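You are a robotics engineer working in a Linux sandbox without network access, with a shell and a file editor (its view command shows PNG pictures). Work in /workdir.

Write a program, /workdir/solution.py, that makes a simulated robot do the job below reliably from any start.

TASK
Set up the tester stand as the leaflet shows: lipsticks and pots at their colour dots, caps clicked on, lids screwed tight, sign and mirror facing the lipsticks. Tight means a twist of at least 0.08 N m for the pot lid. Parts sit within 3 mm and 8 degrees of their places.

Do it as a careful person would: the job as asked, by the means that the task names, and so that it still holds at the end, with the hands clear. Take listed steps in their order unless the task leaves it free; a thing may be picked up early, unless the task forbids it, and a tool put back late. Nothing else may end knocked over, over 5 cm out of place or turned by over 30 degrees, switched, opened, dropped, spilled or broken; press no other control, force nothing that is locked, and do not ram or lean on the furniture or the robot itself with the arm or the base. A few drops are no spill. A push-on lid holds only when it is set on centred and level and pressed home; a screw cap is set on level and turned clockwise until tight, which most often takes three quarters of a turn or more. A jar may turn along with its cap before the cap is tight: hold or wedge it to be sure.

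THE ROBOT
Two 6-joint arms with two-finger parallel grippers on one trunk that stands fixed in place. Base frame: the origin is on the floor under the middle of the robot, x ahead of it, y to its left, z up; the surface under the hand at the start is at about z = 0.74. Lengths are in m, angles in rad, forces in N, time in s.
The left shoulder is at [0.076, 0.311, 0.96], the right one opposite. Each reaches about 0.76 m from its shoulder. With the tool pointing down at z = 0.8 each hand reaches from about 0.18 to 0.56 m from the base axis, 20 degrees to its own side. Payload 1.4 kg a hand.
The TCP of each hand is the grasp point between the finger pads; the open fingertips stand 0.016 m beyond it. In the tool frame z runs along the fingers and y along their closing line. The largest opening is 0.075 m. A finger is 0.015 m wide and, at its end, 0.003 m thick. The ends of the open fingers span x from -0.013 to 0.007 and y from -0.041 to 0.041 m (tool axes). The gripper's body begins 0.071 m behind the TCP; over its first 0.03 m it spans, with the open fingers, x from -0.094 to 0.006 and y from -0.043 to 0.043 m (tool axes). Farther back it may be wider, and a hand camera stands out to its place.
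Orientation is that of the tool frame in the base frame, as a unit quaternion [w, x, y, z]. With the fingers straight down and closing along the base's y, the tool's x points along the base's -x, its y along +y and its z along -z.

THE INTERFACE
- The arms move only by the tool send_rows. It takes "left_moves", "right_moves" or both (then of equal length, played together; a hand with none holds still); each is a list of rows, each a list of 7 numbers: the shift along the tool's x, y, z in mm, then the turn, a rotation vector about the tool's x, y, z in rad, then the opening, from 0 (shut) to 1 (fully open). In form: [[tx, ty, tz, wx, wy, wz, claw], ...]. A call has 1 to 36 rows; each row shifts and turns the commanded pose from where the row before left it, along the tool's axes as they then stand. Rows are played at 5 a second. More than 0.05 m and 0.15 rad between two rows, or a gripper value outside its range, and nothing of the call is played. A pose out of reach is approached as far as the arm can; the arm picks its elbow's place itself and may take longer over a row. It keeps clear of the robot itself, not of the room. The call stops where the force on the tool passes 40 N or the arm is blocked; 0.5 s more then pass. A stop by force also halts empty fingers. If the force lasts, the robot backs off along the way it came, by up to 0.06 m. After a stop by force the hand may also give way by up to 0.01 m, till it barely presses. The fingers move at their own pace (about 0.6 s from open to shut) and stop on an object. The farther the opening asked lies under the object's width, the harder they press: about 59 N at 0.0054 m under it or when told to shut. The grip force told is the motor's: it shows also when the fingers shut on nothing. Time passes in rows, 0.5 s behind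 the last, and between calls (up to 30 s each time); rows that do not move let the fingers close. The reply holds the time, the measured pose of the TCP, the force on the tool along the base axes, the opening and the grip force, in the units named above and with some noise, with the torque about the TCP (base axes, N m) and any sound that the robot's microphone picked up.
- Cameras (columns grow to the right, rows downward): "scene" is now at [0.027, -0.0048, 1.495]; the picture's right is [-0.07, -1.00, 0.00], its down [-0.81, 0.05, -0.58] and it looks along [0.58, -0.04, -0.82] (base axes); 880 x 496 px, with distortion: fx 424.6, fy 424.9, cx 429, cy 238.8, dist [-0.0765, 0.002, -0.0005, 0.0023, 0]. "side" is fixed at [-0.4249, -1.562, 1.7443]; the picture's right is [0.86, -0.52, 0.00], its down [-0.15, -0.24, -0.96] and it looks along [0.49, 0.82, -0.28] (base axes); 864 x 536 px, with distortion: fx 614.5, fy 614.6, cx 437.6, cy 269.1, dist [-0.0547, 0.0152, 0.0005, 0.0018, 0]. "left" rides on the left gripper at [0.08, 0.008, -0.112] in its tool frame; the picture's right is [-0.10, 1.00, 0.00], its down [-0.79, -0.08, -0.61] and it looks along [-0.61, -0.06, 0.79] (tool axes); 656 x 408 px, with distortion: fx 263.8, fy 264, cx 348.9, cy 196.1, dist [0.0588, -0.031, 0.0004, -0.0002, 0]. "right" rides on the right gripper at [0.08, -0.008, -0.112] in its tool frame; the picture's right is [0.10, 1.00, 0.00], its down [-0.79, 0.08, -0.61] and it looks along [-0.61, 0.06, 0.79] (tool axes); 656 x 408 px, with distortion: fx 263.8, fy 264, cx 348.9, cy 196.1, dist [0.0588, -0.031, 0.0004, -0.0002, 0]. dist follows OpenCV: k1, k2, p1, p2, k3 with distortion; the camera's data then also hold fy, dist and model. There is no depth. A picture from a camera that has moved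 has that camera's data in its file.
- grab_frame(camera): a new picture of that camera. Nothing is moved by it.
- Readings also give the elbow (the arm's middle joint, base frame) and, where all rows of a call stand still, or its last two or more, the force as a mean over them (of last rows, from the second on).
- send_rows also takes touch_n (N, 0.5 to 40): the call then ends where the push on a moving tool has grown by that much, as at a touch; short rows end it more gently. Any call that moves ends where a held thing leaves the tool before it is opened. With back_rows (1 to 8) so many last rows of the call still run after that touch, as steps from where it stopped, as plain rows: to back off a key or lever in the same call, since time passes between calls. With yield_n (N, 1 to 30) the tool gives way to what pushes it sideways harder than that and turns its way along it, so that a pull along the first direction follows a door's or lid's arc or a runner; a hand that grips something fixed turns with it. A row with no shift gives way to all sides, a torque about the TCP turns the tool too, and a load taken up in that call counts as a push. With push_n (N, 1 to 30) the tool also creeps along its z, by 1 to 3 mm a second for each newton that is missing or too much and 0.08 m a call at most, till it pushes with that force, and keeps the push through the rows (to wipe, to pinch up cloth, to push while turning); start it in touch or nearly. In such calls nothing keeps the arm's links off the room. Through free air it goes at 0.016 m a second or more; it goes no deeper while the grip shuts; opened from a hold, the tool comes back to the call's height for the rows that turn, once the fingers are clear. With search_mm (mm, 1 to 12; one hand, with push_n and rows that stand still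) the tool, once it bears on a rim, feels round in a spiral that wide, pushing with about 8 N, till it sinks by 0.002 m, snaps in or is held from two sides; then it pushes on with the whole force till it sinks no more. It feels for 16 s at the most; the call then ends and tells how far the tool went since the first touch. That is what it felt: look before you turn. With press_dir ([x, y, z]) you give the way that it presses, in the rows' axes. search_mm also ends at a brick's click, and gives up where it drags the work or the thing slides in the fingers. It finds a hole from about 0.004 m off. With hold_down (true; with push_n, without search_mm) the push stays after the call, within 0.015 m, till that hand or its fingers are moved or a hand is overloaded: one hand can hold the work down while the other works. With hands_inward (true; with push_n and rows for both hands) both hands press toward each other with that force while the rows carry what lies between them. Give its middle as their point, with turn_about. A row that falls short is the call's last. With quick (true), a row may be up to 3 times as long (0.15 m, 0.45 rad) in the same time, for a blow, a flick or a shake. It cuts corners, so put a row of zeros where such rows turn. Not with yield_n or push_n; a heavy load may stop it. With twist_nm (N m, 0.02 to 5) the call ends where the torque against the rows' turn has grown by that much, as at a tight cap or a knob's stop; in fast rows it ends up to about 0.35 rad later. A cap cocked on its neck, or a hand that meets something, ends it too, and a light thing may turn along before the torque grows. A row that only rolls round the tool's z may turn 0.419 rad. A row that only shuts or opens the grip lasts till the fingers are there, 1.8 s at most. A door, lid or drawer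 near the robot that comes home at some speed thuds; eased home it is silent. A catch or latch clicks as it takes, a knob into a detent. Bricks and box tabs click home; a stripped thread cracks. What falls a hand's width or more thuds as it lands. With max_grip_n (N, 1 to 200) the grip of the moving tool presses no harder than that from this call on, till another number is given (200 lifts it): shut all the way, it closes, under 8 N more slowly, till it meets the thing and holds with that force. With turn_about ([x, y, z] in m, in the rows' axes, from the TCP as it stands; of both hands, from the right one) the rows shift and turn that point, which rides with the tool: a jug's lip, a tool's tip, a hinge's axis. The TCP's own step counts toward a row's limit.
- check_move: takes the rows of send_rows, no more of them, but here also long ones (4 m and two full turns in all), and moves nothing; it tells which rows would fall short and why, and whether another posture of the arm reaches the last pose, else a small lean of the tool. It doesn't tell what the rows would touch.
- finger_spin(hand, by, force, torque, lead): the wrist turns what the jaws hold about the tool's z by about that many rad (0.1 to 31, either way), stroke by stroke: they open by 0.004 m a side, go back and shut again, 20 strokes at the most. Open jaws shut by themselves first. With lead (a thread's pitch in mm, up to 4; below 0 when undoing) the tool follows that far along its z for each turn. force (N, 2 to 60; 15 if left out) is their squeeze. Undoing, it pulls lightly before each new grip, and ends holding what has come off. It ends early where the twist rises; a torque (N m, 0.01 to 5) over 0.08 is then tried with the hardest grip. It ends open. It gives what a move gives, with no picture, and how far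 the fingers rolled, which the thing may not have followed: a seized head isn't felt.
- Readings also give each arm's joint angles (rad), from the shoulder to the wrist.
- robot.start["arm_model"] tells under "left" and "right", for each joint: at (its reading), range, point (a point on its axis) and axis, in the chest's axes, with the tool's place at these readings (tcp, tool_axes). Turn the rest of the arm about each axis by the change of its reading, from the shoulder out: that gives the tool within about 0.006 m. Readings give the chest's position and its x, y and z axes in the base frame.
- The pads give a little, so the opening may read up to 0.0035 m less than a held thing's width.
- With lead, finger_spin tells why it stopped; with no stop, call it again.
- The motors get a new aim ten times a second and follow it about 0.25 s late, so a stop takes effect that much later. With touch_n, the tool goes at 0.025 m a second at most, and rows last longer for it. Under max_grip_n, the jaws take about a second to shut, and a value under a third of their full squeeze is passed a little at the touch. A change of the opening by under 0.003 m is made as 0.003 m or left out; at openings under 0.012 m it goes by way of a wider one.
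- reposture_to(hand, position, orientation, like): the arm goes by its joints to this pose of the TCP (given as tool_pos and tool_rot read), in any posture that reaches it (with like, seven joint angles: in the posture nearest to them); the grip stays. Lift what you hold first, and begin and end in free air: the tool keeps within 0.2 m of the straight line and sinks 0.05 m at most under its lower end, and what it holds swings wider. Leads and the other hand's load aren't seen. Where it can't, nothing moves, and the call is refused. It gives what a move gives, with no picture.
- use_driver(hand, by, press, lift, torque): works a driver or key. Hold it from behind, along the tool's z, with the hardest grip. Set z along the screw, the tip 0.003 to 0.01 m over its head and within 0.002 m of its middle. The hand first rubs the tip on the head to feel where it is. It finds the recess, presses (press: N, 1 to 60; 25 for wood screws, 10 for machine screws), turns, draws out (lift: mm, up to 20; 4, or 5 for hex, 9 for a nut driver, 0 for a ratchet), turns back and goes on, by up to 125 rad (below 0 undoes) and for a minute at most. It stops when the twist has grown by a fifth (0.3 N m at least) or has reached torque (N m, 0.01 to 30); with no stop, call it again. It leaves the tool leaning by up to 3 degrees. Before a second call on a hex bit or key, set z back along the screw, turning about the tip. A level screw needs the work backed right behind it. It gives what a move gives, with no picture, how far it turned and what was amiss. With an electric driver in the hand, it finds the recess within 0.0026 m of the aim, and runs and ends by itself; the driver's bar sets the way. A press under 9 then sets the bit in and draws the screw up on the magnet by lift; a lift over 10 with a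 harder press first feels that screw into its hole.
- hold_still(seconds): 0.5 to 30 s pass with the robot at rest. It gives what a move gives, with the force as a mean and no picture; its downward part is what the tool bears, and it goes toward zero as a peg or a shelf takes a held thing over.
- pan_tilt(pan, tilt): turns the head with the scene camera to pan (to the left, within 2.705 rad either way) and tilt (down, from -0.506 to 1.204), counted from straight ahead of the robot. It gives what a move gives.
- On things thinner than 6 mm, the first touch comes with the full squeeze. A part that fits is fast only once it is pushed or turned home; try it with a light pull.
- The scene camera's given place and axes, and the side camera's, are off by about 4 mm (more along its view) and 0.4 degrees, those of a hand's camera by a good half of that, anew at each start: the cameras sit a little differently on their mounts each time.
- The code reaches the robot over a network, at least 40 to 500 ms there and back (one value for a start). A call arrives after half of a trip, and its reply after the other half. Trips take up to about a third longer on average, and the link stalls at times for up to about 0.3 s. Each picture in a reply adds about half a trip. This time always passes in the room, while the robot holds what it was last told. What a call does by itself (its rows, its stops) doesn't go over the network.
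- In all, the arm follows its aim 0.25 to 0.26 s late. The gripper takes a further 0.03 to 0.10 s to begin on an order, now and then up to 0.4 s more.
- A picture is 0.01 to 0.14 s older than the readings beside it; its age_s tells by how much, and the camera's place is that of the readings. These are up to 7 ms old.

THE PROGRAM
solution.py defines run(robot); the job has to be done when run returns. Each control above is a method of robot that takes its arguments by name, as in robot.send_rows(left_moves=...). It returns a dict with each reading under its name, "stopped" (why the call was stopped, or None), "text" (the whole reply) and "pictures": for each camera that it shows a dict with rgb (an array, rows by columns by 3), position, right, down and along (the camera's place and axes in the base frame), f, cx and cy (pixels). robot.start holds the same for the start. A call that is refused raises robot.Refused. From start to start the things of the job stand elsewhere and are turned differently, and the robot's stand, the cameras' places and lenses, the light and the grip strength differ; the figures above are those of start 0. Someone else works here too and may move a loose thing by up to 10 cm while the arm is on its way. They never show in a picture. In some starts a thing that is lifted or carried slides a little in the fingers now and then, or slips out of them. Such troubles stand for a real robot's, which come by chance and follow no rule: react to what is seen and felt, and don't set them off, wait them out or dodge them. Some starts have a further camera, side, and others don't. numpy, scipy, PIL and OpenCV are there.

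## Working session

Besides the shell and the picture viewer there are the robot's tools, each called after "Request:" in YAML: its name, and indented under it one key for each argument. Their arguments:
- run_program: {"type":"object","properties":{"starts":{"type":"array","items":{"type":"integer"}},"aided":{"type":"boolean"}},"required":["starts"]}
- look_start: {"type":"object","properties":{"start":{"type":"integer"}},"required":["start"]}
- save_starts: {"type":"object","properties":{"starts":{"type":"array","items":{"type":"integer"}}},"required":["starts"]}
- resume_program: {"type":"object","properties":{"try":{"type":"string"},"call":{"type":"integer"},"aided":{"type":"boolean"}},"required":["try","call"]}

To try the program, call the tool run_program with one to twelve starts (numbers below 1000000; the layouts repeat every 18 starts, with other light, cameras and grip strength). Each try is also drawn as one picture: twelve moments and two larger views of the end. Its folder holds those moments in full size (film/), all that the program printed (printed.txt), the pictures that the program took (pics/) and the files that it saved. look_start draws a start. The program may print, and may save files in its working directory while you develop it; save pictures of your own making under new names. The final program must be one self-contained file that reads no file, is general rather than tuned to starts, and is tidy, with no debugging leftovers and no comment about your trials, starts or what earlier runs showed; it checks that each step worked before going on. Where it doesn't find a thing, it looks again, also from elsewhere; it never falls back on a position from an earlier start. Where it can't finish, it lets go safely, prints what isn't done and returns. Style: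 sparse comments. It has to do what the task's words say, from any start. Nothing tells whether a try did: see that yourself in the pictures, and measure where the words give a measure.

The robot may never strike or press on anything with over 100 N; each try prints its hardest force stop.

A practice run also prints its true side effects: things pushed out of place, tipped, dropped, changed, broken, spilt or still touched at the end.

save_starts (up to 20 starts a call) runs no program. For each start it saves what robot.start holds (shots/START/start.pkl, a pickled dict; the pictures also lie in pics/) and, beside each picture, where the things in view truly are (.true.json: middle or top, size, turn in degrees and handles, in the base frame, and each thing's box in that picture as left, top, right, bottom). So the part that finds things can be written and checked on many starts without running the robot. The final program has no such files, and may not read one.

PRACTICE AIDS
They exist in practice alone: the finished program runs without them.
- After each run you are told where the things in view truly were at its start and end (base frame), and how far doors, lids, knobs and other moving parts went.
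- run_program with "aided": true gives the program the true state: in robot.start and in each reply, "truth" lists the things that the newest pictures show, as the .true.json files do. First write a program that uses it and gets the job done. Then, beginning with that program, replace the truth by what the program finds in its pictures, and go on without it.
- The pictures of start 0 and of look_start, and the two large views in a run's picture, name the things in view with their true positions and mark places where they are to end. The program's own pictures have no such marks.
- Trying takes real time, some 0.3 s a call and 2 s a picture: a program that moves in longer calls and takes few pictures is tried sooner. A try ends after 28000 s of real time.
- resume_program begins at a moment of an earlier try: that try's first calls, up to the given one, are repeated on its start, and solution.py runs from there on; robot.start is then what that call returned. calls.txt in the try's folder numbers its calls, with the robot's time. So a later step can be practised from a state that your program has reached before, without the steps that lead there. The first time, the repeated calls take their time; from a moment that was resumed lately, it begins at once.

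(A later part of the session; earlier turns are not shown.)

```bash
cd /workdir; wc -l src/*.py; cat src/a_base.py src/b_arm.py
```

```text
   89 src/a_base.py
  200 src/b_arm.py
  161 src/c_view.py
  148 src/d_stand.py
  157 src/e_parts.py
   32 src/e_search.py
   49 src/f_space.py
  184 src/g_job.py
   48 src/z_dev.py
 1068 total
"""Sets up the tester stand: pots and lids, swab cup, lipsticks and caps, mirror and sign."""
import functools
import itertools

import cv2
import numpy as np
from scipy.spatial import ConvexHull
from scipy.spatial.transform import Rotation

cv2.setNumThreads(1)

MM = 0.001
TABLE = 0.74
EX, EY, EZ = np.eye(3)


class Setback(Exception):
    """A step did not work and can be tried again."""


# ---------------------------------------------------------------- geometry

def rot(vector):
    return cv2.Rodrigues(np.asarray(vector, float))[0]


def rotvec(R):
    return Rotation.from_matrix(R).as_rotvec()


def frame(p=(0, 0, 0), R=np.eye(3)):
    T = np.eye(4)
    T[:3, :3], T[:3, 3] = R, p
    return T


def twist(x):
    return frame(x[:3], rot(x[3:]))


def untwist(T):
    return np.r_[T[:3, 3], rotvec(T[:3, :3])]


def inv(T):
    return frame(-T[:3, 3] @ T[:3, :3], T[:3, :3].T)


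def apply(T, points):
    return points @ T[:3, :3].T + T[:3, 3]


def shifted(T, by):
    return frame(T[:3, 3] + by, T[:3, :3])


def upright(x, y, z, yaw=0.0):
    return frame((x, y, z), rot(yaw * EZ))


def heading(v):
    return np.arctan2(v[1], v[0])


def wrap(angle, period=2 * np.pi):
    return (angle + period / 2) % period - period / 2


def norm(v):
    return np.linalg.norm(v, axis=-1)


def unit(v):
    return v / np.maximum(norm(v), 1e-12)[..., None]


def pointing(azimuth, tilt, roll=0.0):
    """Tool axes with the fingers leaning from straight down toward the azimuth."""
    return rot(azimuth * EZ) @ rot((np.pi - tilt) * EY) @ rot(roll * EZ)


def gauss_newton(residual, x, steps):
    for _ in range(steps):
        r = residual(x)
        J = np.stack([(residual(x + 1e-6 * e) - r) / 1e-6 for e in np.eye(len(x))], 1)
        x = x - np.linalg.lstsq(J, r, rcond=None)[0]
    return x, J


# ---------------------------------------------------------------- arms

UPPER, FORE, ELBOW = 0.264, np.hypot(0.245, 0.06), np.arctan2(0.06, 0.245)
WRIST_TO_TCP = frame((0.1663, 0, -0.044), rot(np.pi / 2 * EY))
Q_LOW = np.array([-2.2, -1.48, 0.32, -1.49, 0.09, -2.0])
Q_HIGH = np.array([2.2, 2.0, 2.98, 1.49, 3.05, 2.0])
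Q_MIDDLE = np.array([0.3, 0.6, 1.4, 0.8, 1.57, 0])
BACKLASH = np.array([3.5, 1.1, 0.3, 0.6, 1.9, 1.3]) * 1e-3
# joint offsets, joint gains, shift and lean of the shoulder, shift and turn of the camera
CALIBRATION_SIGMA = np.array([0.04] * 6 + [0.006] * 6 + [0.007] * 3 + [0.01] * 2 + [0.003] * 3 + [0.005] * 3)
OPEN = 0.075
FAST, SLOW, CREEP = 0.036, 0.012, 0.003


def forward(side, q):
    T = frame((0.06, -0.3 * side, 0.96), rot(side * q[0] * EZ)) @ frame(0.02 * EX, rot(q[1] * EY))
    T = T @ frame(UPPER * EZ, rot((q[2] - np.pi / 2) * EY)) @ frame((0.245, 0, 0.06), rot(q[3] * EY))
    return T @ frame(0.074 * EX, rot(side * (np.pi / 2 - q[4]) * EZ) @ rot(side * q[5] * EX)) @ WRIST_TO_TCP


def backward(side, T):
    wrist = T @ inv(WRIST_TO_TCP)
    w = wrist[:3, 3] - (0.06, -0.3 * side, 0.96)
    azimuth = heading(w)
    R = rot(-azimuth * EZ) @ wrist[:3, :3]
    pitch, yaw = np.arctan2(-R[2, 0], R[0, 0]), np.arcsin(np.clip(R[1, 0], -1, 1))
    roll = np.arctan2(-R[1, 2], R[1, 1])
    x, z = np.hypot(w[0], w[1]) - 0.02 - 0.074 * np.cos(pitch), w[2] + 0.074 * np.sin(pitch)
    d = np.hypot(x, z)
    if not 0.08 < d < UPPER + FORE:
        return None
    shoulder = np.arctan2(x, z) - np.arccos((UPPER ** 2 + d * d - FORE ** 2) / (2 * UPPER * d))
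    elbow = np.pi + ELBOW - np.arccos((UPPER ** 2 + FORE ** 2 - d * d) / (2 * UPPER * FORE))
    return np.array([side * azimuth, shoulder, elbow, pitch - shoulder - elbow + np.pi / 2,
                     np.pi / 2 - side * yaw, side * roll])


class Arm:
    """Joint-wise control that takes out the joints' friction, on a model calibrated by the hand camera."""

    def __init__(self, robot, name):
        self.robot, self.name = robot, name
        self.side = s = -1 if name == "left" else 1
        axes = np.array([[0.0973 * s, 0.9953, 0], [-0.7869, 0.0769 * s, -0.6123], [-0.6094, 0.0596 * s, 0.7907]])
        self.nominal_mount = frame((0.08, -0.008 * s, -0.112), rot(rotvec(axes.T)))
        self.x = np.zeros(len(CALIBRATION_SIGMA))
        self.lag = np.array([[-0.007, -0.026, -0.024, -0.013, -0.009, -0.014],
                             [0.007, 0.026, 0.012, 0.013, 0.009, 0.014]])
        self.read(robot.start)
        self.command, self.opening = self.q.copy(), self.width
        self.held = None

    def read(self, reply):
        self.reply = reply
        self.width = reply[self.name + "_gripper_width"]
        self.force = np.array(reply[self.name + "_force"])
        q, p = np.delete(reply[self.name + "_joint angles"], 2), reply[self.name + "_tool_pos"]
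        self.q = gauss_newton(lambda y: np.r_[(forward(self.side, y)[:3, 3] - p) * 4, y - q], q, 1)[0]

    def drag(self):
        return np.tanh((self.command - self.q) / 0.005)

    def shoulder(self, x):
        at = np.array([0.06, -0.3 * self.side, 0.96])
        return frame(at + x[12:15], rot(np.r_[x[15:17], 0])) @ frame(-at)

    def mount(self, x=None):
        return self.nominal_mount @ twist((self.x if x is None else x)[17:])

    def model(self, q, drag, x=None):
        x = self.x if x is None else x
        return self.shoulder(x) @ forward(self.side, q + x[:6] + x[6:12] * (q - Q_MIDDLE) - BACKLASH * drag)

    def pose(self):
        return self.model(self.q, self.drag())

    def joints(self, T):
        """The readings at which the tool truly has this pose, or None if it is out of reach."""
        q = backward(self.side, inv(self.shoulder(self.x)) @ T)
        if q is None:
            return None
        q = (q - self.x[:6] + self.x[6:12] * Q_MIDDLE) / (1 + self.x[6:12])
        return q if (q > Q_LOW).all() and (q < Q_HIGH).all() else None

    def send(self, commands, **options):
        """Plays one row for each joint command."""
        for first in range(0, len(commands), 36):
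            chunk = commands[first:first + 36]
            poses = [forward(self.side, q) for q in [self.command, *chunk]]
            claw = float(np.clip(self.opening / OPEN, 0, 1))
            rows = [(untwist(inv(a) @ b) * [1e3, 1e3, 1e3, 1, 1, 1]).tolist() + [claw]
                    for a, b in zip(poses, poses[1:])]
            reply = self.robot.send_rows(**{self.name + "_moves": rows}, **options)
            self.command = chunk[-1]
            self.read(reply)
            if reply["stopped"] or "out of reach" in reply["text"]:
                self.anchor()
                return reply["stopped"] or "the arm fell short"
        return None

    def anchor(self):
        """Makes the command known again after the robot has changed it by itself."""
        self.command = np.clip(self.q, Q_LOW, Q_HIGH)
        T = forward(self.side, self.command)
        self.read(self.robot.reposture_to(
            hand=self.name, position=T[:3, 3].tolist(), like=np.insert(self.command, 2, 0).tolist(),
            orientation=np.roll(Rotation.from_matrix(T[:3, :3]).as_quat(), 1).tolist()))

    def between(self, a, b, step, ease):
        A, B = forward(self.side, a), forward(self.side, b)
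        rows = max(norm(B[:3, 3] - A[:3, 3]) / step, norm(rotvec(A[:3, :3].T @ B[:3, :3])) / min(0.12, step * 8),
                   np.abs(b - a).max() / 0.16, 1e-3)
        at = np.linspace(0, 1, int(np.ceil(rows)) + 1)[1:]
        if ease and rows > 1:
            at = np.r_[at[:-1], 1 - 0.4 * at[0], 1 - 0.1 * at[0], 1]
        return [a + (b - a) * t for t in at]

    def drive(self, path, step, **options):
        """Goes through joint targets; each joint is commanded ahead by what its friction takes."""
        commands, start = [self.command], self.q
        last, lead = self.q, self.command - self.q
        for i, q in enumerate(path):
            moving = np.abs(q - last) > 1e-4
            ahead = np.where(moving, np.where(q > last, self.lag[1], self.lag[0]), lead)
            if step < FAST and np.abs(ahead - lead).max() > 0.01:
                commands.append(last + ahead)
            commands += self.between(commands[-1], q + ahead, step, i == len(path) - 1 and step > CREEP)
            start, last, lead = last, q, ahead
        stopped = self.send(commands[1:], **options)
        if not stopped and step > CREEP:
            self.learn(last - start)
        return stopped

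    def learn(self, asked):
        lead = self.command - self.q
        for j in np.flatnonzero(np.abs(asked) > 1e-4):
            way = int(asked[j] > 0)
            if abs(lead[j] - self.lag[way, j]) < 0.015:
                self.lag[way, j] += 0.6 * (lead[j] - self.lag[way, j])

    def move(self, poses, step=FAST, **options):
        path = [self.joints(T) for T in poses]
        if any(q is None for q in path):
            raise Setback("a pose is out of reach")
        stopped = self.drive(path, step, **options)
        if stopped:
            raise Setback("the arm was stopped: " + stopped)

    def aim(self, T, point):
        """Joints that bring a point of the tool to its place in T; the wrist takes what is too fine for the arm."""
        goal = self.joints(T)
        if goal is None:
            raise Setback("a pose is out of reach")
        change = goal + BACKLASH * self.drag() - self.q
        change[np.abs(change) < (0.009, 0.003, 0.005, 0, 0, 0.012)] = 0

        def miss(wrist):
            dq = np.r_[change[:3], wrist, change[5]]
            drag = np.where(np.abs(dq) > 0.001, np.sign(dq), self.drag())
            return (apply(self.model(self.q + dq, drag), point) - apply(T, point))[:2]

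        change[3:5] = gauss_newton(miss, change[3:5], 2)[0]
        change[np.abs(change) < 0.0008] = 0
        return self.q + change

    def settle(self, T, point=np.zeros(3), tolerance=0.5 * MM, tries=5):
        for _ in range(tries):
            miss = apply(self.pose(), point) - apply(T, point)
            if norm(miss[:2]) < tolerance and abs(miss[2]) < 1 * MM + tolerance:
                break
            if self.drive([self.aim(T, point)], SLOW):
                raise Setback("the arm was stopped")
        return apply(self.pose(), point) - apply(T, point)

    def line(self, T, step=SLOW, **options):
        """Goes straight to T; joints that would hardly move are left alone."""
        start = self.pose()
        d = untwist(inv(start) @ T)
        count = int(norm(d[:3]) / 0.03 + norm(d[3:]) / 0.3) + 1
        path = [self.joints(start @ twist(d * i / count)) for i in range(count + 1)]
        if any(q is None for q in path):
            raise Setback("a pose is out of reach")
        change = np.array(path[1:]) - path[0]
        change[:, np.abs(change).max(0) < (0.004, 0.002, 0.002, 0.001, 0.001, 0.008)] = 0
        return self.drive(self.q + change, step, **options)

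    def grip(self, opening, force=200, rows=1):
        self.opening = opening
        self.send([self.command] * rows, max_grip_n=force)
        return self.width

    def look(self):
        view = View(self.robot.grab_frame(camera=self.name)["pictures"][self.name])
        view.q, view.drag, view.width = self.q, self.drag(), self.width
        view.tool = self.pose()
        view.T = view.tool @ self.mount()
        view.hide_fingers()
        return view
```

```bash
cd /workdir; cat src/c_view.py src/d_stand.py
```

```text
# ---------------------------------------------------------------- pictures

# along the finger: z, x of its slanted back, its thickness
FINGER = np.array([[16, -4, 3], [3, -14, 4.5], [-12, -25, 7], [-34, -44, 14], [-47, -66, 18], [-56, -94, 21],
                   [-71, -94, 22]]) * MM
FINGER_FRONT = 6 * MM
WOOD = np.array([180, 160, 128])


def sample(image, uv):
    flat = uv.reshape(-1, uv.shape[-2], 2).astype(np.float32)
    values = cv2.remap(image, flat, None, cv2.INTER_LINEAR, borderMode=cv2.BORDER_REPLICATE)
    return values.reshape(uv.shape[:-1] + image.shape[2:])


def balanced(rgb):
    """The picture with its colours scaled so that the table top looks like WOOD."""
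    pixels = rgb[::4, ::4].reshape(-1, 3) + 1.0
    green, blue = pixels[:, 1] / pixels[:, 0], pixels[:, 2] / pixels[:, 0]
    wood = pixels[(np.abs(green - 0.84) < 0.1) & (np.abs(blue - 0.6) < 0.13) & (pixels[:, 0] > 60)]
    if len(wood) < 200:
        return rgb
    bright = wood[wood[:, 0] >= np.median(wood[:, 0])]
    return np.clip(rgb * (WOOD / np.median(bright, 0)).astype(np.float32) + 0.5, 0, 255).astype(np.uint8)


class View:
    """A picture with the pose T of its camera (x right, y down, z ahead)."""

    def __init__(self, picture):
        axes = np.array([picture["right"], picture["down"], picture["along"]]).T
        self.T = frame(picture["position"], rot(rotvec(axes)))
        self.f = np.array([picture["f"], picture.get("fy", picture["f"])])
        self.c = np.array([picture["cx"], picture["cy"]])
        self.dist = picture.get("dist", [0] * 5)
        self.rgb = balanced(picture["rgb"])
        self.free = np.zeros(self.rgb.shape[:2], np.uint8)
        self.free[3:-3, 3:-3] = 1

    def project(self, points):
        Q = (points - self.T[:3, 3]) @ self.T[:3, :3]
        depth = np.maximum(Q[..., 2], 0.01)
        x, y = Q[..., 0] / depth, Q[..., 1] / depth
        k1, k2, p1, p2 = self.dist[:4]
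        r = np.minimum(x * x + y * y, 2.6)
        gain = 1 + k1 * r + k2 * r * r + 2 * (p1 * y + p2 * x)
        return np.stack([x * gain + p2 * r, y * gain + p1 * r], -1) * self.f + self.c

    def sees(self, points):
        return sample(self.free, self.project(points)) > 0

    def hide(self, points, margin=3):
        hull = cv2.convexHull(np.clip(self.project(points), -3000, 3000).astype(np.int32))
        cv2.fillConvexPoly(self.free, hull, 0)
        cv2.polylines(self.free, [hull], True, 0, 2 * margin)

    def hide_fingers(self):
        for side in (-1, 1):
            for pair in zip(FINGER, FINGER[1:]):
                self.hide(apply(self.tool, np.array([[x, side * (self.width / 2 + y), z] for z, back, thick in pair
                                                     for x in (FINGER_FRONT, back) for y in (0, thick)])), 5)
        body = itertools.product((-0.094, 0.008), (-0.05, 0.05), (-0.06, -0.1))
        self.hide(apply(self.tool, np.array(list(body))))


@functools.lru_cache(6)
def smoothed(view):
    return cv2.GaussianBlur(view.rgb.astype(np.float32), (0, 0), 0.6)


def straight_edge(a, b, bright, count):
    """Rows of point, tangent and the way to the brighter side."""
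    a, b = np.array(a) * MM, np.array(b) * MM
    along = np.linspace(0.1, 0.9, count) if count < 8 else np.linspace(0.04, 0.96, count)
    return np.c_[a + along[:, None] * (b - a), np.tile(np.r_[unit(b - a), bright], (count, 1))]


def round_edge(centre, radius, bright, count):
    a = (np.arange(count) + 0.5) * 2 * np.pi / count
    out = np.c_[np.cos(a), np.sin(a), 0 * a]
    return np.c_[(out * radius + centre) * MM, np.cross(EZ, out), out * bright]


def box_edge(x0, x1, y0, y1, z, bright, nx, ny):
    return np.vstack([straight_edge((x0, y0, z), (x1, y0, z), -bright * EY, nx),
                      straight_edge((x0, y1, z), (x1, y1, z), bright * EY, nx),
                      straight_edge((x0, y0, z), (x0, y1, z), -bright * EX, ny),
                      straight_edge((x1, y0, z), (x1, y1, z), bright * EX, ny)])


def behind_boxes(points, eye, boxes):
    d = eye - points
    d = np.where(np.abs(d) < 1e-9, 1e-9, d)[:, None]
    t0, t1 = (boxes[:, 0] + 2e-4 - points[:, None]) / d, (boxes[:, 1] - 2e-4 - points[:, None]) / d
    enter, leave = np.minimum(t0, t1).max(2), np.maximum(t0, t1).min(2)
    return ((enter < leave) & (leave > 0) & (enter < 1)).any(1)


def image_edges(view, edges, T):
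    uv = view.project(apply(T, edges[:, :3]))
    tangent = unit(view.project(apply(T, edges[:, :3] + 1e-4 * edges[:, 3:6])) - uv)
    normal = tangent[:, ::-1] * (1, -1)
    bright = view.project(apply(T, edges[:, :3] + 1e-4 * edges[:, 6:])) - uv
    return uv, normal * np.sign((bright * normal).sum(1))[:, None]


def nearest_peak(strength, offsets, reach):
    """For each profile of edge strengths, the offset and height of the peak that is strong and near."""
    inner = strength[:, 1:-1]
    peaks = (inner >= strength[:, 2:]) & (inner >= strength[:, :-2])
    merit = np.where(peaks, np.sqrt(np.maximum(inner, 0)) * np.exp(-0.5 * (offsets[1:-1] / reach) ** 2), 0)
    i, rows = merit.argmax(1) + 1, np.arange(len(merit))
    a, b, c = strength[rows, i - 1], strength[rows, i], strength[rows, i + 1]
    fraction = 0.5 * (a - c) / np.minimum(a - 2 * b + c, -1e-6)
    return offsets[i] + fraction * (offsets[1] - offsets[0]), np.where(merit.max(1) > 0, b, 0)


def edge_misses(view, edges, T, reach, signed):
    """For each edge, how far off it lies in the picture, how strong it is, and how it moves with T."""
    uv, normal = image_edges(view, edges, T)
    offsets = np.arange(-reach - 1, reach + 1.01, 0.5)
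    profile = sample(smoothed(view), uv[:, None] + offsets[:, None] * normal[:, None])
    rise = profile[:, 2:] - profile[:, :-2]
    miss, height = nearest_peak(rise.mean(2) if signed else norm(rise) / 1.7 - 1.5, offsets[1:-1], reach)
    return np.c_[miss, height, np.stack([((view.project(apply(T @ twist(1e-5 * e), edges[:, :3])) - uv) * normal).sum(1)
                                         for e in np.eye(6)], 1) / 1e-5]


def fit_edges(sights, T, prior, sigma, reaches, signed=True):
    """Fits a pose to pairs of view and edges; returns it, its information matrix and the share of edges found."""
    stiffness = np.diag(np.asarray(sigma) ** -2.0)
    for reach in reaches:
        rows = np.vstack([edge_misses(view, edges, T, reach, signed) for view, edges in sights])
        miss, height, J = rows[:, 0], rows[:, 1], rows[:, 2:]
        away, step = untwist(inv(prior) @ T), np.zeros(6)
        for _ in range(5):
            weight = np.clip((height - 1.5) / 10, 0, 1) / (1 + (4 * (miss - J @ step) / reach) ** 2) ** 2
            H = J.T @ (J * weight[:, None])
            step = np.linalg.solve(H + stiffness, J.T @ (weight * miss) - stiffness @ away)
        T = T @ twist(step)
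    return T, H, np.mean((np.abs(miss) < 0.7) & (height > 2.5))


def slide_edges(view, edges, poses, reach):
    """Of the poses, the one whose edges match best after a shift in the picture; and that shift."""
    smooth = cv2.GaussianBlur(np.log(smoothed(view).mean(2) + 20), (0, 0), 1.3)
    gradient = np.dstack([cv2.Sobel(smooth, cv2.CV_32F, 1, 0), cv2.Sobel(smooth, cv2.CV_32F, 0, 1)])
    gradient *= (view.free / (norm(gradient) + 0.25))[..., None]
    gx, gy = np.pad(gradient.transpose(2, 0, 1), ((0, 0), (reach, reach), (reach, reach)))
    size, best = 2 * reach + 1, (-np.inf,)
    for T in poses:
        uv, normal = image_edges(view, edges, T)
        inside = (uv > 0).all(1) & (uv < np.array(view.free.shape[::-1]) - 1).all(1)
        score = np.zeros((size, size), np.float32)
        for (u, v), (a, b) in zip(uv[inside].round().astype(int), normal[inside].tolist()):
            score += a * gx[v:v + size, u:u + size] + b * gy[v:v + size, u:u + size]
        if score.max() > best[0]:
            best = score.max(), T, np.array(np.unravel_index(score.argmax(), score.shape))[::-1] - reach
    return best[1:]


# ---------------------------------------------------------------- the stand, in mm of its own frame

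HOLES, HOLE_Y, STEP_TOP = (-100, -50, 0, 50, 100), -46, 26.4
POCKETS, RING, POCKET_Y, DECK, POCKET_TOP = (-98, -34, 30), 98, 10, 20, 34
RAILS, SLOT_Y, RAIL_TOP = ((-128.1, 32.2), (41, 131)), 63.4, 40


def stand_model():
    edges = [box_edge(-135, 135, -68.1, -24.2, STEP_TOP, -1, 30, 8),
             round_edge((RING, POCKET_Y, POCKET_TOP), 17.4, 1, 24),
             round_edge((RING, POCKET_Y, POCKET_TOP), 21.4, -1, 24)]
    boxes = [((-135, -68.1, 0), (135, -24.2, STEP_TOP)), ((-140, -75, 0), (140, 75, 6)),
             ((-135, -24, 0), (135, 55, DECK))]
    for x in HOLES:
        edges += [round_edge((x, HOLE_Y, STEP_TOP), 10, 1, 20), round_edge((x, -61.9, STEP_TOP), 4.7, 1, 10)]
    for x in POCKETS:
        edges.append(round_edge((x, POCKET_Y, DECK + 0.3), 4.6, 1, 10))
        for half, bright in ((18.8, 1), (23.1, -1)):
            edges.append(box_edge(x - half, x + half, POCKET_Y - half, POCKET_Y + half, POCKET_TOP, bright, 7, 7))
        for u, v in ((-21, 0), (21, 0), (0, -21), (0, 21)):
            a, b = (2.1, 23.1) if u else (23.1, 2.1)
            boxes.append(((x + u - a, POCKET_Y + v - b, 0), (x + u + a, POCKET_Y + v + b, POCKET_TOP)))
    for x0, x1 in RAILS:
        count = int((x1 - x0) / 8)
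        edges += [box_edge(x0, x1, 55.5, 72.9, RAIL_TOP, -1, count, 4),
                  box_edge(x0 + 4.1, x1 - 4.1, 60.9, 65.8, RAIL_TOP, 1, count, 2)]
        boxes.append(((x0, 55.5, 0), (x1, 72.9, RAIL_TOP)))
    return np.vstack(edges), np.array(boxes) * MM


STAND_EDGES, STAND_BOXES = stand_model()


def fit_fingers(view):
    """The tool's pose as its fingers show it, with the information matrix and the share of edges that match."""
    inner = np.array([[4, 0, 16], [-4.9, 0, 16], [-12.2, 0, 8], [-18.7, 0, 0], [-24.9, 0, -10], [-32.5, 0, -22]])
    outer = np.array([[6, 2.9, 15], [6.6, 4.3, 5], [7.1, 5.6, -5], [7.6, 7.3, -15], [8.1, 11, -25]])
    tip = np.array([[6, 0.5, 16], [6, 1.3, 16]])
    edges = []
    for side in (-1, 1):
        for line, bright in ((inner, -side * EY), (outer, side * EY), (tip, EZ)):
            line = (line + (view.width / MM / 2 + 0.4) * EY) * (1, side, 1)
            edges += [straight_edge(a, b, bright, 4) for a, b in zip(line, line[1:])]
    edges = np.vstack(edges)
    view.free[:] = 1
    T, shift = slide_edges(view, edges, [shifted(view.tool, view.T[:3, 2] * d) for d in np.arange(-9, 10, 3) * MM], 20)
    T = shifted(T, view.T[:3, :2] @ (shift / view.f * 0.145))
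    return fit_edges([(view, edges)], T, view.tool, [0.004] * 3 + [0.006] * 3, (4, 3, 2, 1.5, 1.5))


def stand_edges_in(view, T):
    points = STAND_EDGES[:, :3]
    return STAND_EDGES[view.sees(apply(T, points)) & ~behind_boxes(points, apply(inv(T), view.T[:3, 3]), STAND_BOXES)]


def fit_stand(view, prior, sigma, slide=0):
    """The stand's pose near the prior, its information matrix, and the share of its edges that match."""
    T, reaches = prior, (3, 2, 1.5, 1.5)
    if slide:
        along, eye = view.T[:3, 2], view.T[:3, 3]
        turns = np.radians(np.arange(-2, 2.1, 2) if slide < 25 else np.arange(-8, 8.1, 2))
        poses = [frame(eye + along * depth, rot(along * turn)) @ frame(-eye) @ prior
                 for turn in turns for depth in ((0,) if slide < 25 else (-0.012, 0, 0.012))]
        edges = STAND_EDGES[~behind_boxes(STAND_EDGES[:, :3], apply(inv(T), eye), STAND_BOXES)]
        T, shift = slide_edges(view, edges[::2], poses, slide)
        points = apply(T, edges[::25, :3])
        goal = view.project(points) + shift
        swing = gauss_newton(lambda w: (view.project((points - eye) @ rot(w).T + eye) - goal).ravel(), np.zeros(3), 2)[0]
        T, reaches = frame(eye, rot(swing)) @ frame(-eye) @ T, (6, 5, 4, 3) + reaches
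    edges = stand_edges_in(view, T)
    if len(edges) < 40:
        return prior, np.zeros((6, 6)), 0.0
    return fit_edges([(view, edges)], T, prior, sigma, reaches)


def flattened(T):
    return upright(T[0, 3], T[1, 3], TABLE, heading(T[:3, 0]))


class Floor:
    """A grid over the table on which pictures are laid flat."""

    def __init__(self, cell, x=(0.16, 0.82), y=(-0.66, 0.58)):
        self.cell = cell
        self.xy = np.dstack(np.meshgrid(np.arange(*x, cell), np.arange(*y, cell), indexing="ij"))

    def pixels(self, view, z):
        return view.project(np.dstack([self.xy, np.full(self.xy.shape[:2], z)]))

    def best(self, image, shape, radius, yaws, allowed):
        """Score, x, y and yaw of the best match for each yaw; shape gives the template from its own x and y."""
        grid = np.arange(-int(radius / self.cell), int(radius / self.cell) + 1) * self.cell
        x, y = np.meshgrid(grid, grid, indexing="ij")
        for yaw in yaws:
            kernel = shape(np.cos(yaw) * x + np.sin(yaw) * y, np.cos(yaw) * y - np.sin(yaw) * x)
            score = cv2.filter2D(image, -1, np.float32(kernel)) * allowed
            at = np.unravel_index(score.argmax(), score.shape)
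            yield score[at], *self.xy[at], yaw


def framed(half_x, half_y, rim):
    """Template of a rectangle against its surroundings."""
    def shape(x, y):
        out = np.maximum(np.abs(x) - half_x, np.abs(y) - half_y)
        inside, outside = out < 0, (out > 0) & (out < rim)
        return inside / inside.sum() - outside / outside.sum()
    return shape


def find_stand(view):
    floor = Floor(4 * MM)
    red, _, blue = cv2.split(sample(view.rgb.astype(np.float32), floor.pixels(view, TABLE + 0.025)))
    white = np.clip((blue / (red + 1) - 0.78) / 0.12, 0, 1) * np.clip((blue - 108) / 20, 0, 1)
    yaws, allowed = np.radians(np.arange(0, 180, 3)), (floor.xy[..., 0] < 0.68) & (np.abs(floor.xy[..., 1]) < 0.42)
    guesses = sorted(floor.best(white, framed(0.136, 0.072, 0.014), 0.18, yaws, allowed))
    sigma = (0.03, 0.03, 0.005, 0.007, 0.007, 0.2)
    for _, x, y, yaw in guesses[:-13:-3]:
        fits = [fit_stand(view, upright(x, y, TABLE, yaw + turn), sigma, 8) for turn in (0, np.pi)]
        T, _, share = max(fits, key=lambda fit: fit[2])
        if share > 0.5:
            return T
    return None


def calibrate(arm, sightings, stands):
    """Fits the arm's model to sightings of the stand, and of the fingers (those without a stand)."""
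    n = len(arm.x)

    def residual(y):
        x, slack = y[:n], y[n:].reshape(-1, 3)
        rows = [x / CALIBRATION_SIGMA, (slack / (0.0015, 0.0015, 0.004)).ravel()]
        for k, q, drag, seen, root in sightings:
            target = inv(arm.mount(x))
            if k is not None:
                target = target @ inv(arm.model(q, drag, x)) @ stands[k] @ upright(*slack[k, :2], 0, slack[k, 2])
            rows.append(root @ untwist(inv(seen) @ target))
        return np.concatenate(rows)

    y = gauss_newton(residual, np.r_[arm.x, np.zeros(3 * len(stands))], 2)[0]
    arm.x = y[:n]
    return norm(residual(y)[len(y):].reshape(-1, 6))


def sighting(k, view, T, H, noise):
    covariance = np.linalg.inv(H / 0.25 + np.eye(6)) + np.diag(np.square(noise))
    return k, view.q, view.drag, inv(view.T) @ T, np.linalg.cholesky(np.linalg.inv(covariance)).T
```

```bash
cd /workdir; cat src/e_parts.py src/e_search.py src/f_space.py
```

```text
# ---------------------------------------------------------------- colours and shapes

PAINTS = {
    "red": [(150, 25, 35), (85, 24, 22)], "orange": [(200, 102, 45), (145, 75, 38)],
    "pink": [(195, 110, 150), (130, 68, 80)], "purple": [(82, 36, 98), (46, 24, 46)],
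    "brown": [(100, 54, 34), (66, 42, 30)], "green": [(85, 122, 88)], "yellow": [(165, 145, 68)],
    "blue": [(75, 108, 148)], "gold": [(130, 90, 30), (75, 58, 25)], "copper": [(112, 70, 58), (70, 48, 46)],
    "white": [(215, 218, 220)], "mat": [(80, 87, 94)], "wood": [(175, 155, 124)], "card": [(112, 98, 72)],
    "black": [(22, 22, 22)], "rose": [(135, 95, 110)], "clear": []}
PAINT = {name: i for i, name in enumerate(PAINTS)}


def paint_table():
    """For each paint and each colour of 32 x 32 x 32, how likely the colour shows that paint."""
    def features(rgb):
        r, g, b = np.log(np.asarray(rgb) + 12.0)
        return (r - b) / 2 ** 0.5 + 1j * (r + b - 2 * g) / 6 ** 0.5, (r + g + b) / 3

    chroma, light = features(np.indices((32, 32, 32)).reshape(3, -1) * 8 + 3.5)
    table = np.zeros((len(PAINTS), len(light)), np.float32)
    for row, tones in zip(table, PAINTS.values()):
        for tone, level in map(features, tones):
            off = (chroma - tone) * np.exp(-1j * np.angle(tone))
            along, across = 0.05 + 0.2 * abs(tone), 0.035 + 0.07 * abs(tone)
            far = (off.real / along) ** 2 + (off.imag / across) ** 2 + ((light - level) / 0.4) ** 2
            row += np.exp(-far / 2) / (along * across) ** 0.5
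    weight = np.where(np.arange(len(table)) < PAINT["white"], 0.2, 1)[:, None]
    return np.float32(table / (table * (1 - weight) + (table * weight).sum(0) + 0.3))


PAINT_TABLE = paint_table()


def likeness(paint, rgb):
    coarse = (rgb >> 3).astype(np.int32)
    return PAINT_TABLE[paint, coarse[..., 0] << 10 | coarse[..., 1] << 5 | coarse[..., 2]]


CIRCLE = np.array([(np.cos(a), np.sin(a)) for a in np.arange(48) * np.pi / 24])


def oblong(x, y):
    return np.array([(x, y), (-x, y), (-x, -y), (x, -y)], float)


class Shape:
    """Bodies that are each an outline swept along a profile of (scale, z in mm, paint from there on)."""

    def __init__(self, *bodies):
        self.bodies, seams, spots = [], [], []
        for outline, profile in bodies:
            scale, z = np.array([row[:2] for row in profile], float).T
            paints = [PAINT[row[2]] for row in profile[:-1]]
            self.bodies.append((outline, scale * MM, z * MM + np.arange(len(z)) * 1e-9))
            corner = np.dstack([outline * scale[:, None, None], np.tile(z[:, None], len(outline))]) * MM
            onward = np.roll(corner, -1, 1)
            middle = (corner[1:] + corner[:-1] + onward[1:] + onward[:-1]) / 4
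            normal = unit(np.cross(onward[1:] - corner[:-1], corner[1:] - onward[:-1]))
            flat = len(outline) == 4
            for i, j in np.ndindex(middle.shape[:2]):
                lines = [(corner[i, j], corner[i + 1, j], (i, j - 1))]
                if i and (flat or j % 3 == 0):
                    lines.append((corner[i, j], onward[i, j], (i - 1, j)))
                for a, b, other in lines:
                    sharp = normal[i, j] @ normal[other] < 0.8 or paints[i] != paints[other[0]]
                    faces = [np.r_[unit(middle[f] - (a + b) / 2), normal[f], paints[f[0]]] for f in ((i, j), other)]
                    count = int(min(norm(b - a) / (3.5 * MM) + 1, 14))
                    seams += [np.r_[a + (b - a) * (k + 0.5) / count, unit(b - a), sharp, *faces] for k in range(count)]
                if norm(corner[i + 1, j] - corner[i, j]) > 2.5 * MM and (flat or j % 4 == 0):
                    for s, t in itertools.product((0.2, 0.5, 0.8) if flat else (0.5,), (0.3, 0.7)):
                        low, high = corner[i:i + 2, j] * (1 - s) + onward[i:i + 2, j] * s
                        spots.append(np.r_[low + (high - low) * t, normal[i, j], paints[i]])
        self.seams, self.spots = np.array(seams), np.array(spots)
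        self.size = np.abs(self.seams[:, :3]).max(0) * (2, 2, 1)
        self.middle = self.size * EZ / 2
        self.round = all(len(outline) > 4 for outline, _ in bodies)
        self.hull = self.seams[ConvexHull(self.seams[:, :3]).vertices, :3]

    def shaded(self, points, eye):
        """Whether the shape itself lies between the points and the eye."""
        path = points[:, None] + unit(eye - points)[:, None] * (1.6 ** np.arange(9) * MM)[:, None]
        inside = False
        for outline, scale, z in self.bodies:
            out = norm(path[..., :2]) if len(outline) > 4 else (np.abs(path[..., :2]) / outline[0]).max(-1)
            inside |= (out < 0.97 * np.interp(path[..., 2], z, scale, 0, 0)).any(1)
        return inside

    def outline(self, eye):
        """The edges that show from the eye, and the paint inside each (-1 for a mere crease)."""
        s = self.seams
        first, second = (np.einsum("ij,ij->i", eye - s[:, :3], s[:, k:k + 3]) > 0 for k in (10, 17))
        keep = (first ^ second) | (first & second & (s[:, 6] > 0))
        s, first, second = s[keep], first[keep], second[keep]
        inside = np.where(first[:, None], s[:, 7:14], s[:, 14:21])
        paint = np.where(first & second & (s[:, 13] == s[:, 20]), -1, inside[:, 6])
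        keep = ~self.shaded(s[:, :3], eye)
        return np.c_[s[:, :6], inside[:, :3]][keep], paint[keep].astype(int)

    @functools.cache
    def template(self, direction, distance):
        eye = self.middle + unit(np.array(direction, float)) * 1.3 ** distance
        edges, inner = self.outline(eye)
        edges, inner = edges[inner >= 0], inner[inner >= 0]
        spots = self.spots[(unit(eye - self.spots[:, :3]) * self.spots[:, 3:6]).sum(1) > 0.4]
        spots = spots[~self.shaded(spots[:, :3], eye) & (spots[:, 6] != PAINT["clear"])]
        spots, few = spots[::len(spots) // 24 + 1], slice(None, None, len(edges) // 56 + 1)
        return edges[few], inner[few], spots[:, :3], spots[:, 6].astype(int)

    def match(self, view, R, centres, blur):
        """For the shape's middle at each of the centres: how well the view agrees, and the share of it in sight."""
        eye = (view.T[:3, 3] - centres.mean(0)) @ R
        if self.round:
            R, eye = R @ rot(heading(eye) * EZ), np.array([np.hypot(eye[0], eye[1]), 0, eye[2]])
        edges, inner, spots, paints = self.template(tuple(np.round(unit(eye) * 16)), round(np.log(norm(eye)) / 0.262))
        feet = centres - R @ self.middle
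        gap = image_edges(view, edges, frame(feet.mean(0), R))[1] * (1.1 + blur * view.f[0] / norm(eye))
        uv = view.project(np.vstack([edges[:, :3], spots]) @ R.T + feet[:, None])
        uv, on = uv[:, :len(edges)], uv[:, len(edges):]
        inside, outside, free = sample(view.rgb, uv + gap), sample(view.rgb, uv - gap), sample(view.free, uv)
        step = inside - outside.astype(np.float32)
        sheen = np.clip(step[..., 2] / (0.2 * outside[..., 2] + 3), -1, 1) * (step[..., 2] > 0.7 * step[..., 0])
        rim = np.where(inner == PAINT["clear"], sheen,
                       0.65 * (likeness(inner, inside) - likeness(inner, outside)) + np.minimum(norm(step) / 140, 0.35))
        score = (rim * free).sum(1) / (free.sum(1) + 3)
        if len(spots):
            shown = sample(view.free, on)
            score = 0.6 * score + 0.4 * (likeness(paints, sample(view.rgb, on)) * shown).sum(1) / (shown.sum(1) + 1)
        return score, free.mean(1)

    def score(self, views, R, centres, blur=0.0):
        scores, shares = np.array([self.match(view, R, centres, blur) for view in views]).transpose(1, 0, 2)
        return (scores * shares).sum(0) / (shares.sum(0) + 0.1)

    def height(self, R):
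        """How high the middle is when the shape rests on a level surface."""
        return ((self.middle - self.hull) @ R[2]).max()


def slab(x, y, z, paint):
    return oblong(x / 2, y / 2), [(0, 0, paint), (1, 0, paint), (1, z, paint), (0, z)]


def lipstick(shade):
    return Shape((CIRCLE, [(0, 0, shade), (9.3, 0, shade), (9.3, 30, "gold"), (7.3, 30, "gold"), (7.3, 48, shade),
                           (6.3, 48.1, shade), (6.1, 61, shade), (5, 65, shade), (2.8, 67.3, shade), (0, 68)]))


def pot(shade):
    return Shape(slab(35.6, 35.6, 27, shade), (CIRCLE, [(14.5, 27, shade), (14.5, 35, shade), (12.5, 36, "white"), (0, 36)]))


LID = Shape((CIRCLE, [(0, 0, "gold"), (16, 0, "gold"), (16, 9, "gold"), (0, 9)]))
CUP = Shape((CIRCLE, [(0, 0, "copper"), (16.5, 0, "copper"), (16.5, 50, "copper"), (12, 50, "copper"),
                      (12, 61, "white"), (13, 67, "white"), (0, 69)]))
CAP = Shape((CIRCLE, [(0, 0, "clear"), (10, 0, "gold"), (10, 2, "clear"), (10, 43, "clear"), (0, 43)]))
SIGN, MIRROR = Shape(slab(150, 4, 100, "rose")), Shape(slab(80, 4, 100, "black"))
MAT, BIN, LEAFLET = Shape(slab(220, 250, 6, "mat")), Shape(slab(210, 280, 90, "card")), Shape(slab(420, 4, 300, "white"))
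# ---------------------------------------------------------------- finding things

def lattice(reach, step, dimensions=2):
    line = np.arange(-round(reach / step), round(reach / step) + 1) * step
    return np.array([p + (0,) * (3 - dimensions) for p in itertools.product(line, repeat=dimensions)])


def posed(shape, centre, R):
    return frame(centre - R @ shape.middle, R)


def find_fixture(view, shape, around, reach, lean=0.0, turns=(0,)):
    """Pose of a large thing that stands on the table, about square to the robot."""
    centre, yaw = np.r_[around[:2], 0], -np.pi / 2
    for step, turns in ((0.008, turns), (0.004, (-0.02, 0, 0.02)), (0.002, (-0.01, 0, 0.01)), (0.001, (0,))):
        options = []
        for turn in turns:
            R = rot((yaw + turn) * EZ) @ rot(-lean * EX)
            centres = lattice(reach, step) + (*centre[:2], TABLE + shape.height(R))
            scores = shape.score([view], R, centres, step / 2)
            options.append((scores.max(), centres[scores.argmax()], yaw + turn, R))
        score, centre, yaw, R = max(options, key=lambda option: option[0])
        reach = 2 * step
    return posed(shape, centre, R), score


def find_mats(view):
    floor = Floor(6 * MM)
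    image = likeness(PAINT["mat"], sample(view.rgb, floor.pixels(view, TABLE)))
    guesses = [next(floor.best(image, framed(0.125, 0.11, 0.02), 0.15, [0], floor.xy[..., 1] * side < -0.08))
               for side in (-1, 1)]
    return [find_fixture(view, MAT, guess[1:3], 0.016, turns=(-0.08, -0.04, 0, 0.04, 0.08))[0] for guess in guesses]
# ---------------------------------------------------------------- free space

def solid(T, size, cylinder=False):
    """An obstacle that stands on the origin of T."""
    return inv(T @ frame(size[2] / 2 * EZ)), np.array(size) / 2, cylinder


def block(low, high, T=np.eye(4)):
    low, high = np.array(low), np.array(high)
    return solid(T @ frame(np.r_[(low + high)[:2] / 2, low[2]]), high - low)


def distances(points, obstacle):
    back, half, cylinder = obstacle
    p = np.abs(apply(back, points))
    if cylinder:
        p = np.stack([np.hypot(p[..., 0], p[..., 1]), 0 * p[..., 0], p[..., 2]], -1)
    return norm(np.maximum(p - half, 0)) + np.minimum((p - half).max(-1), 0)


def clearance(points, obstacles, enough=0.03):
    low, high = points.min(0), points.max(0)
    near = [o for o in obstacles if distances((low + high) / 2, o) < norm(high - low) / 2 + enough]
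    return min([enough] + [distances(points, o).min() for o in near])


def hand_points(opening):
    """Points on the surface of the fingers, the gripper's body and the camera, in the tool frame."""
    points = []
    for z in np.array([16, 10, 3, -4, -12, -20, -28, -37, -47, -56, -70]) * MM:
        back, thick = (np.interp(-z, -FINGER[:, 0], FINGER[:, i]) for i in (1, 2))
        for x in np.linspace(back, FINGER_FRONT, int((FINGER_FRONT - back) / 0.013) + 2):
            points += [(x, side * (opening / 2 + y), z) for side in (-1, 1) for y in (0, thick)]
    points += itertools.product(np.linspace(-0.094, 0.006, 7), np.linspace(-0.044, 0.044, 7), (-0.06, -0.088))
    points += itertools.product((-0.096, -0.07, -0.015), (-0.025, 0, 0.025), (-0.115, -0.15))
    points += itertools.product((0.07, 0.087, 0.104), (-0.02, 0, 0.02), (-0.104, -0.136))
    points += [(x, 0, -0.118) for x in (0.01, 0.03, 0.05)]
    return np.array(points)


def wrist_points(arm, q):
    """Points on the wrist's motors, which do not roll with the tool."""
    points = itertools.product((-0.135, -0.1, -0.044, -0.015), (-0.028, 0.028), (-0.138, -0.195))
    return apply(arm.model(np.r_[q[:5], 0], 0), np.array(list(points)))


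ROBOT_PLATE = block((-0.2, -0.44, 0.83), (0.17, 0.44, 0.9))
```

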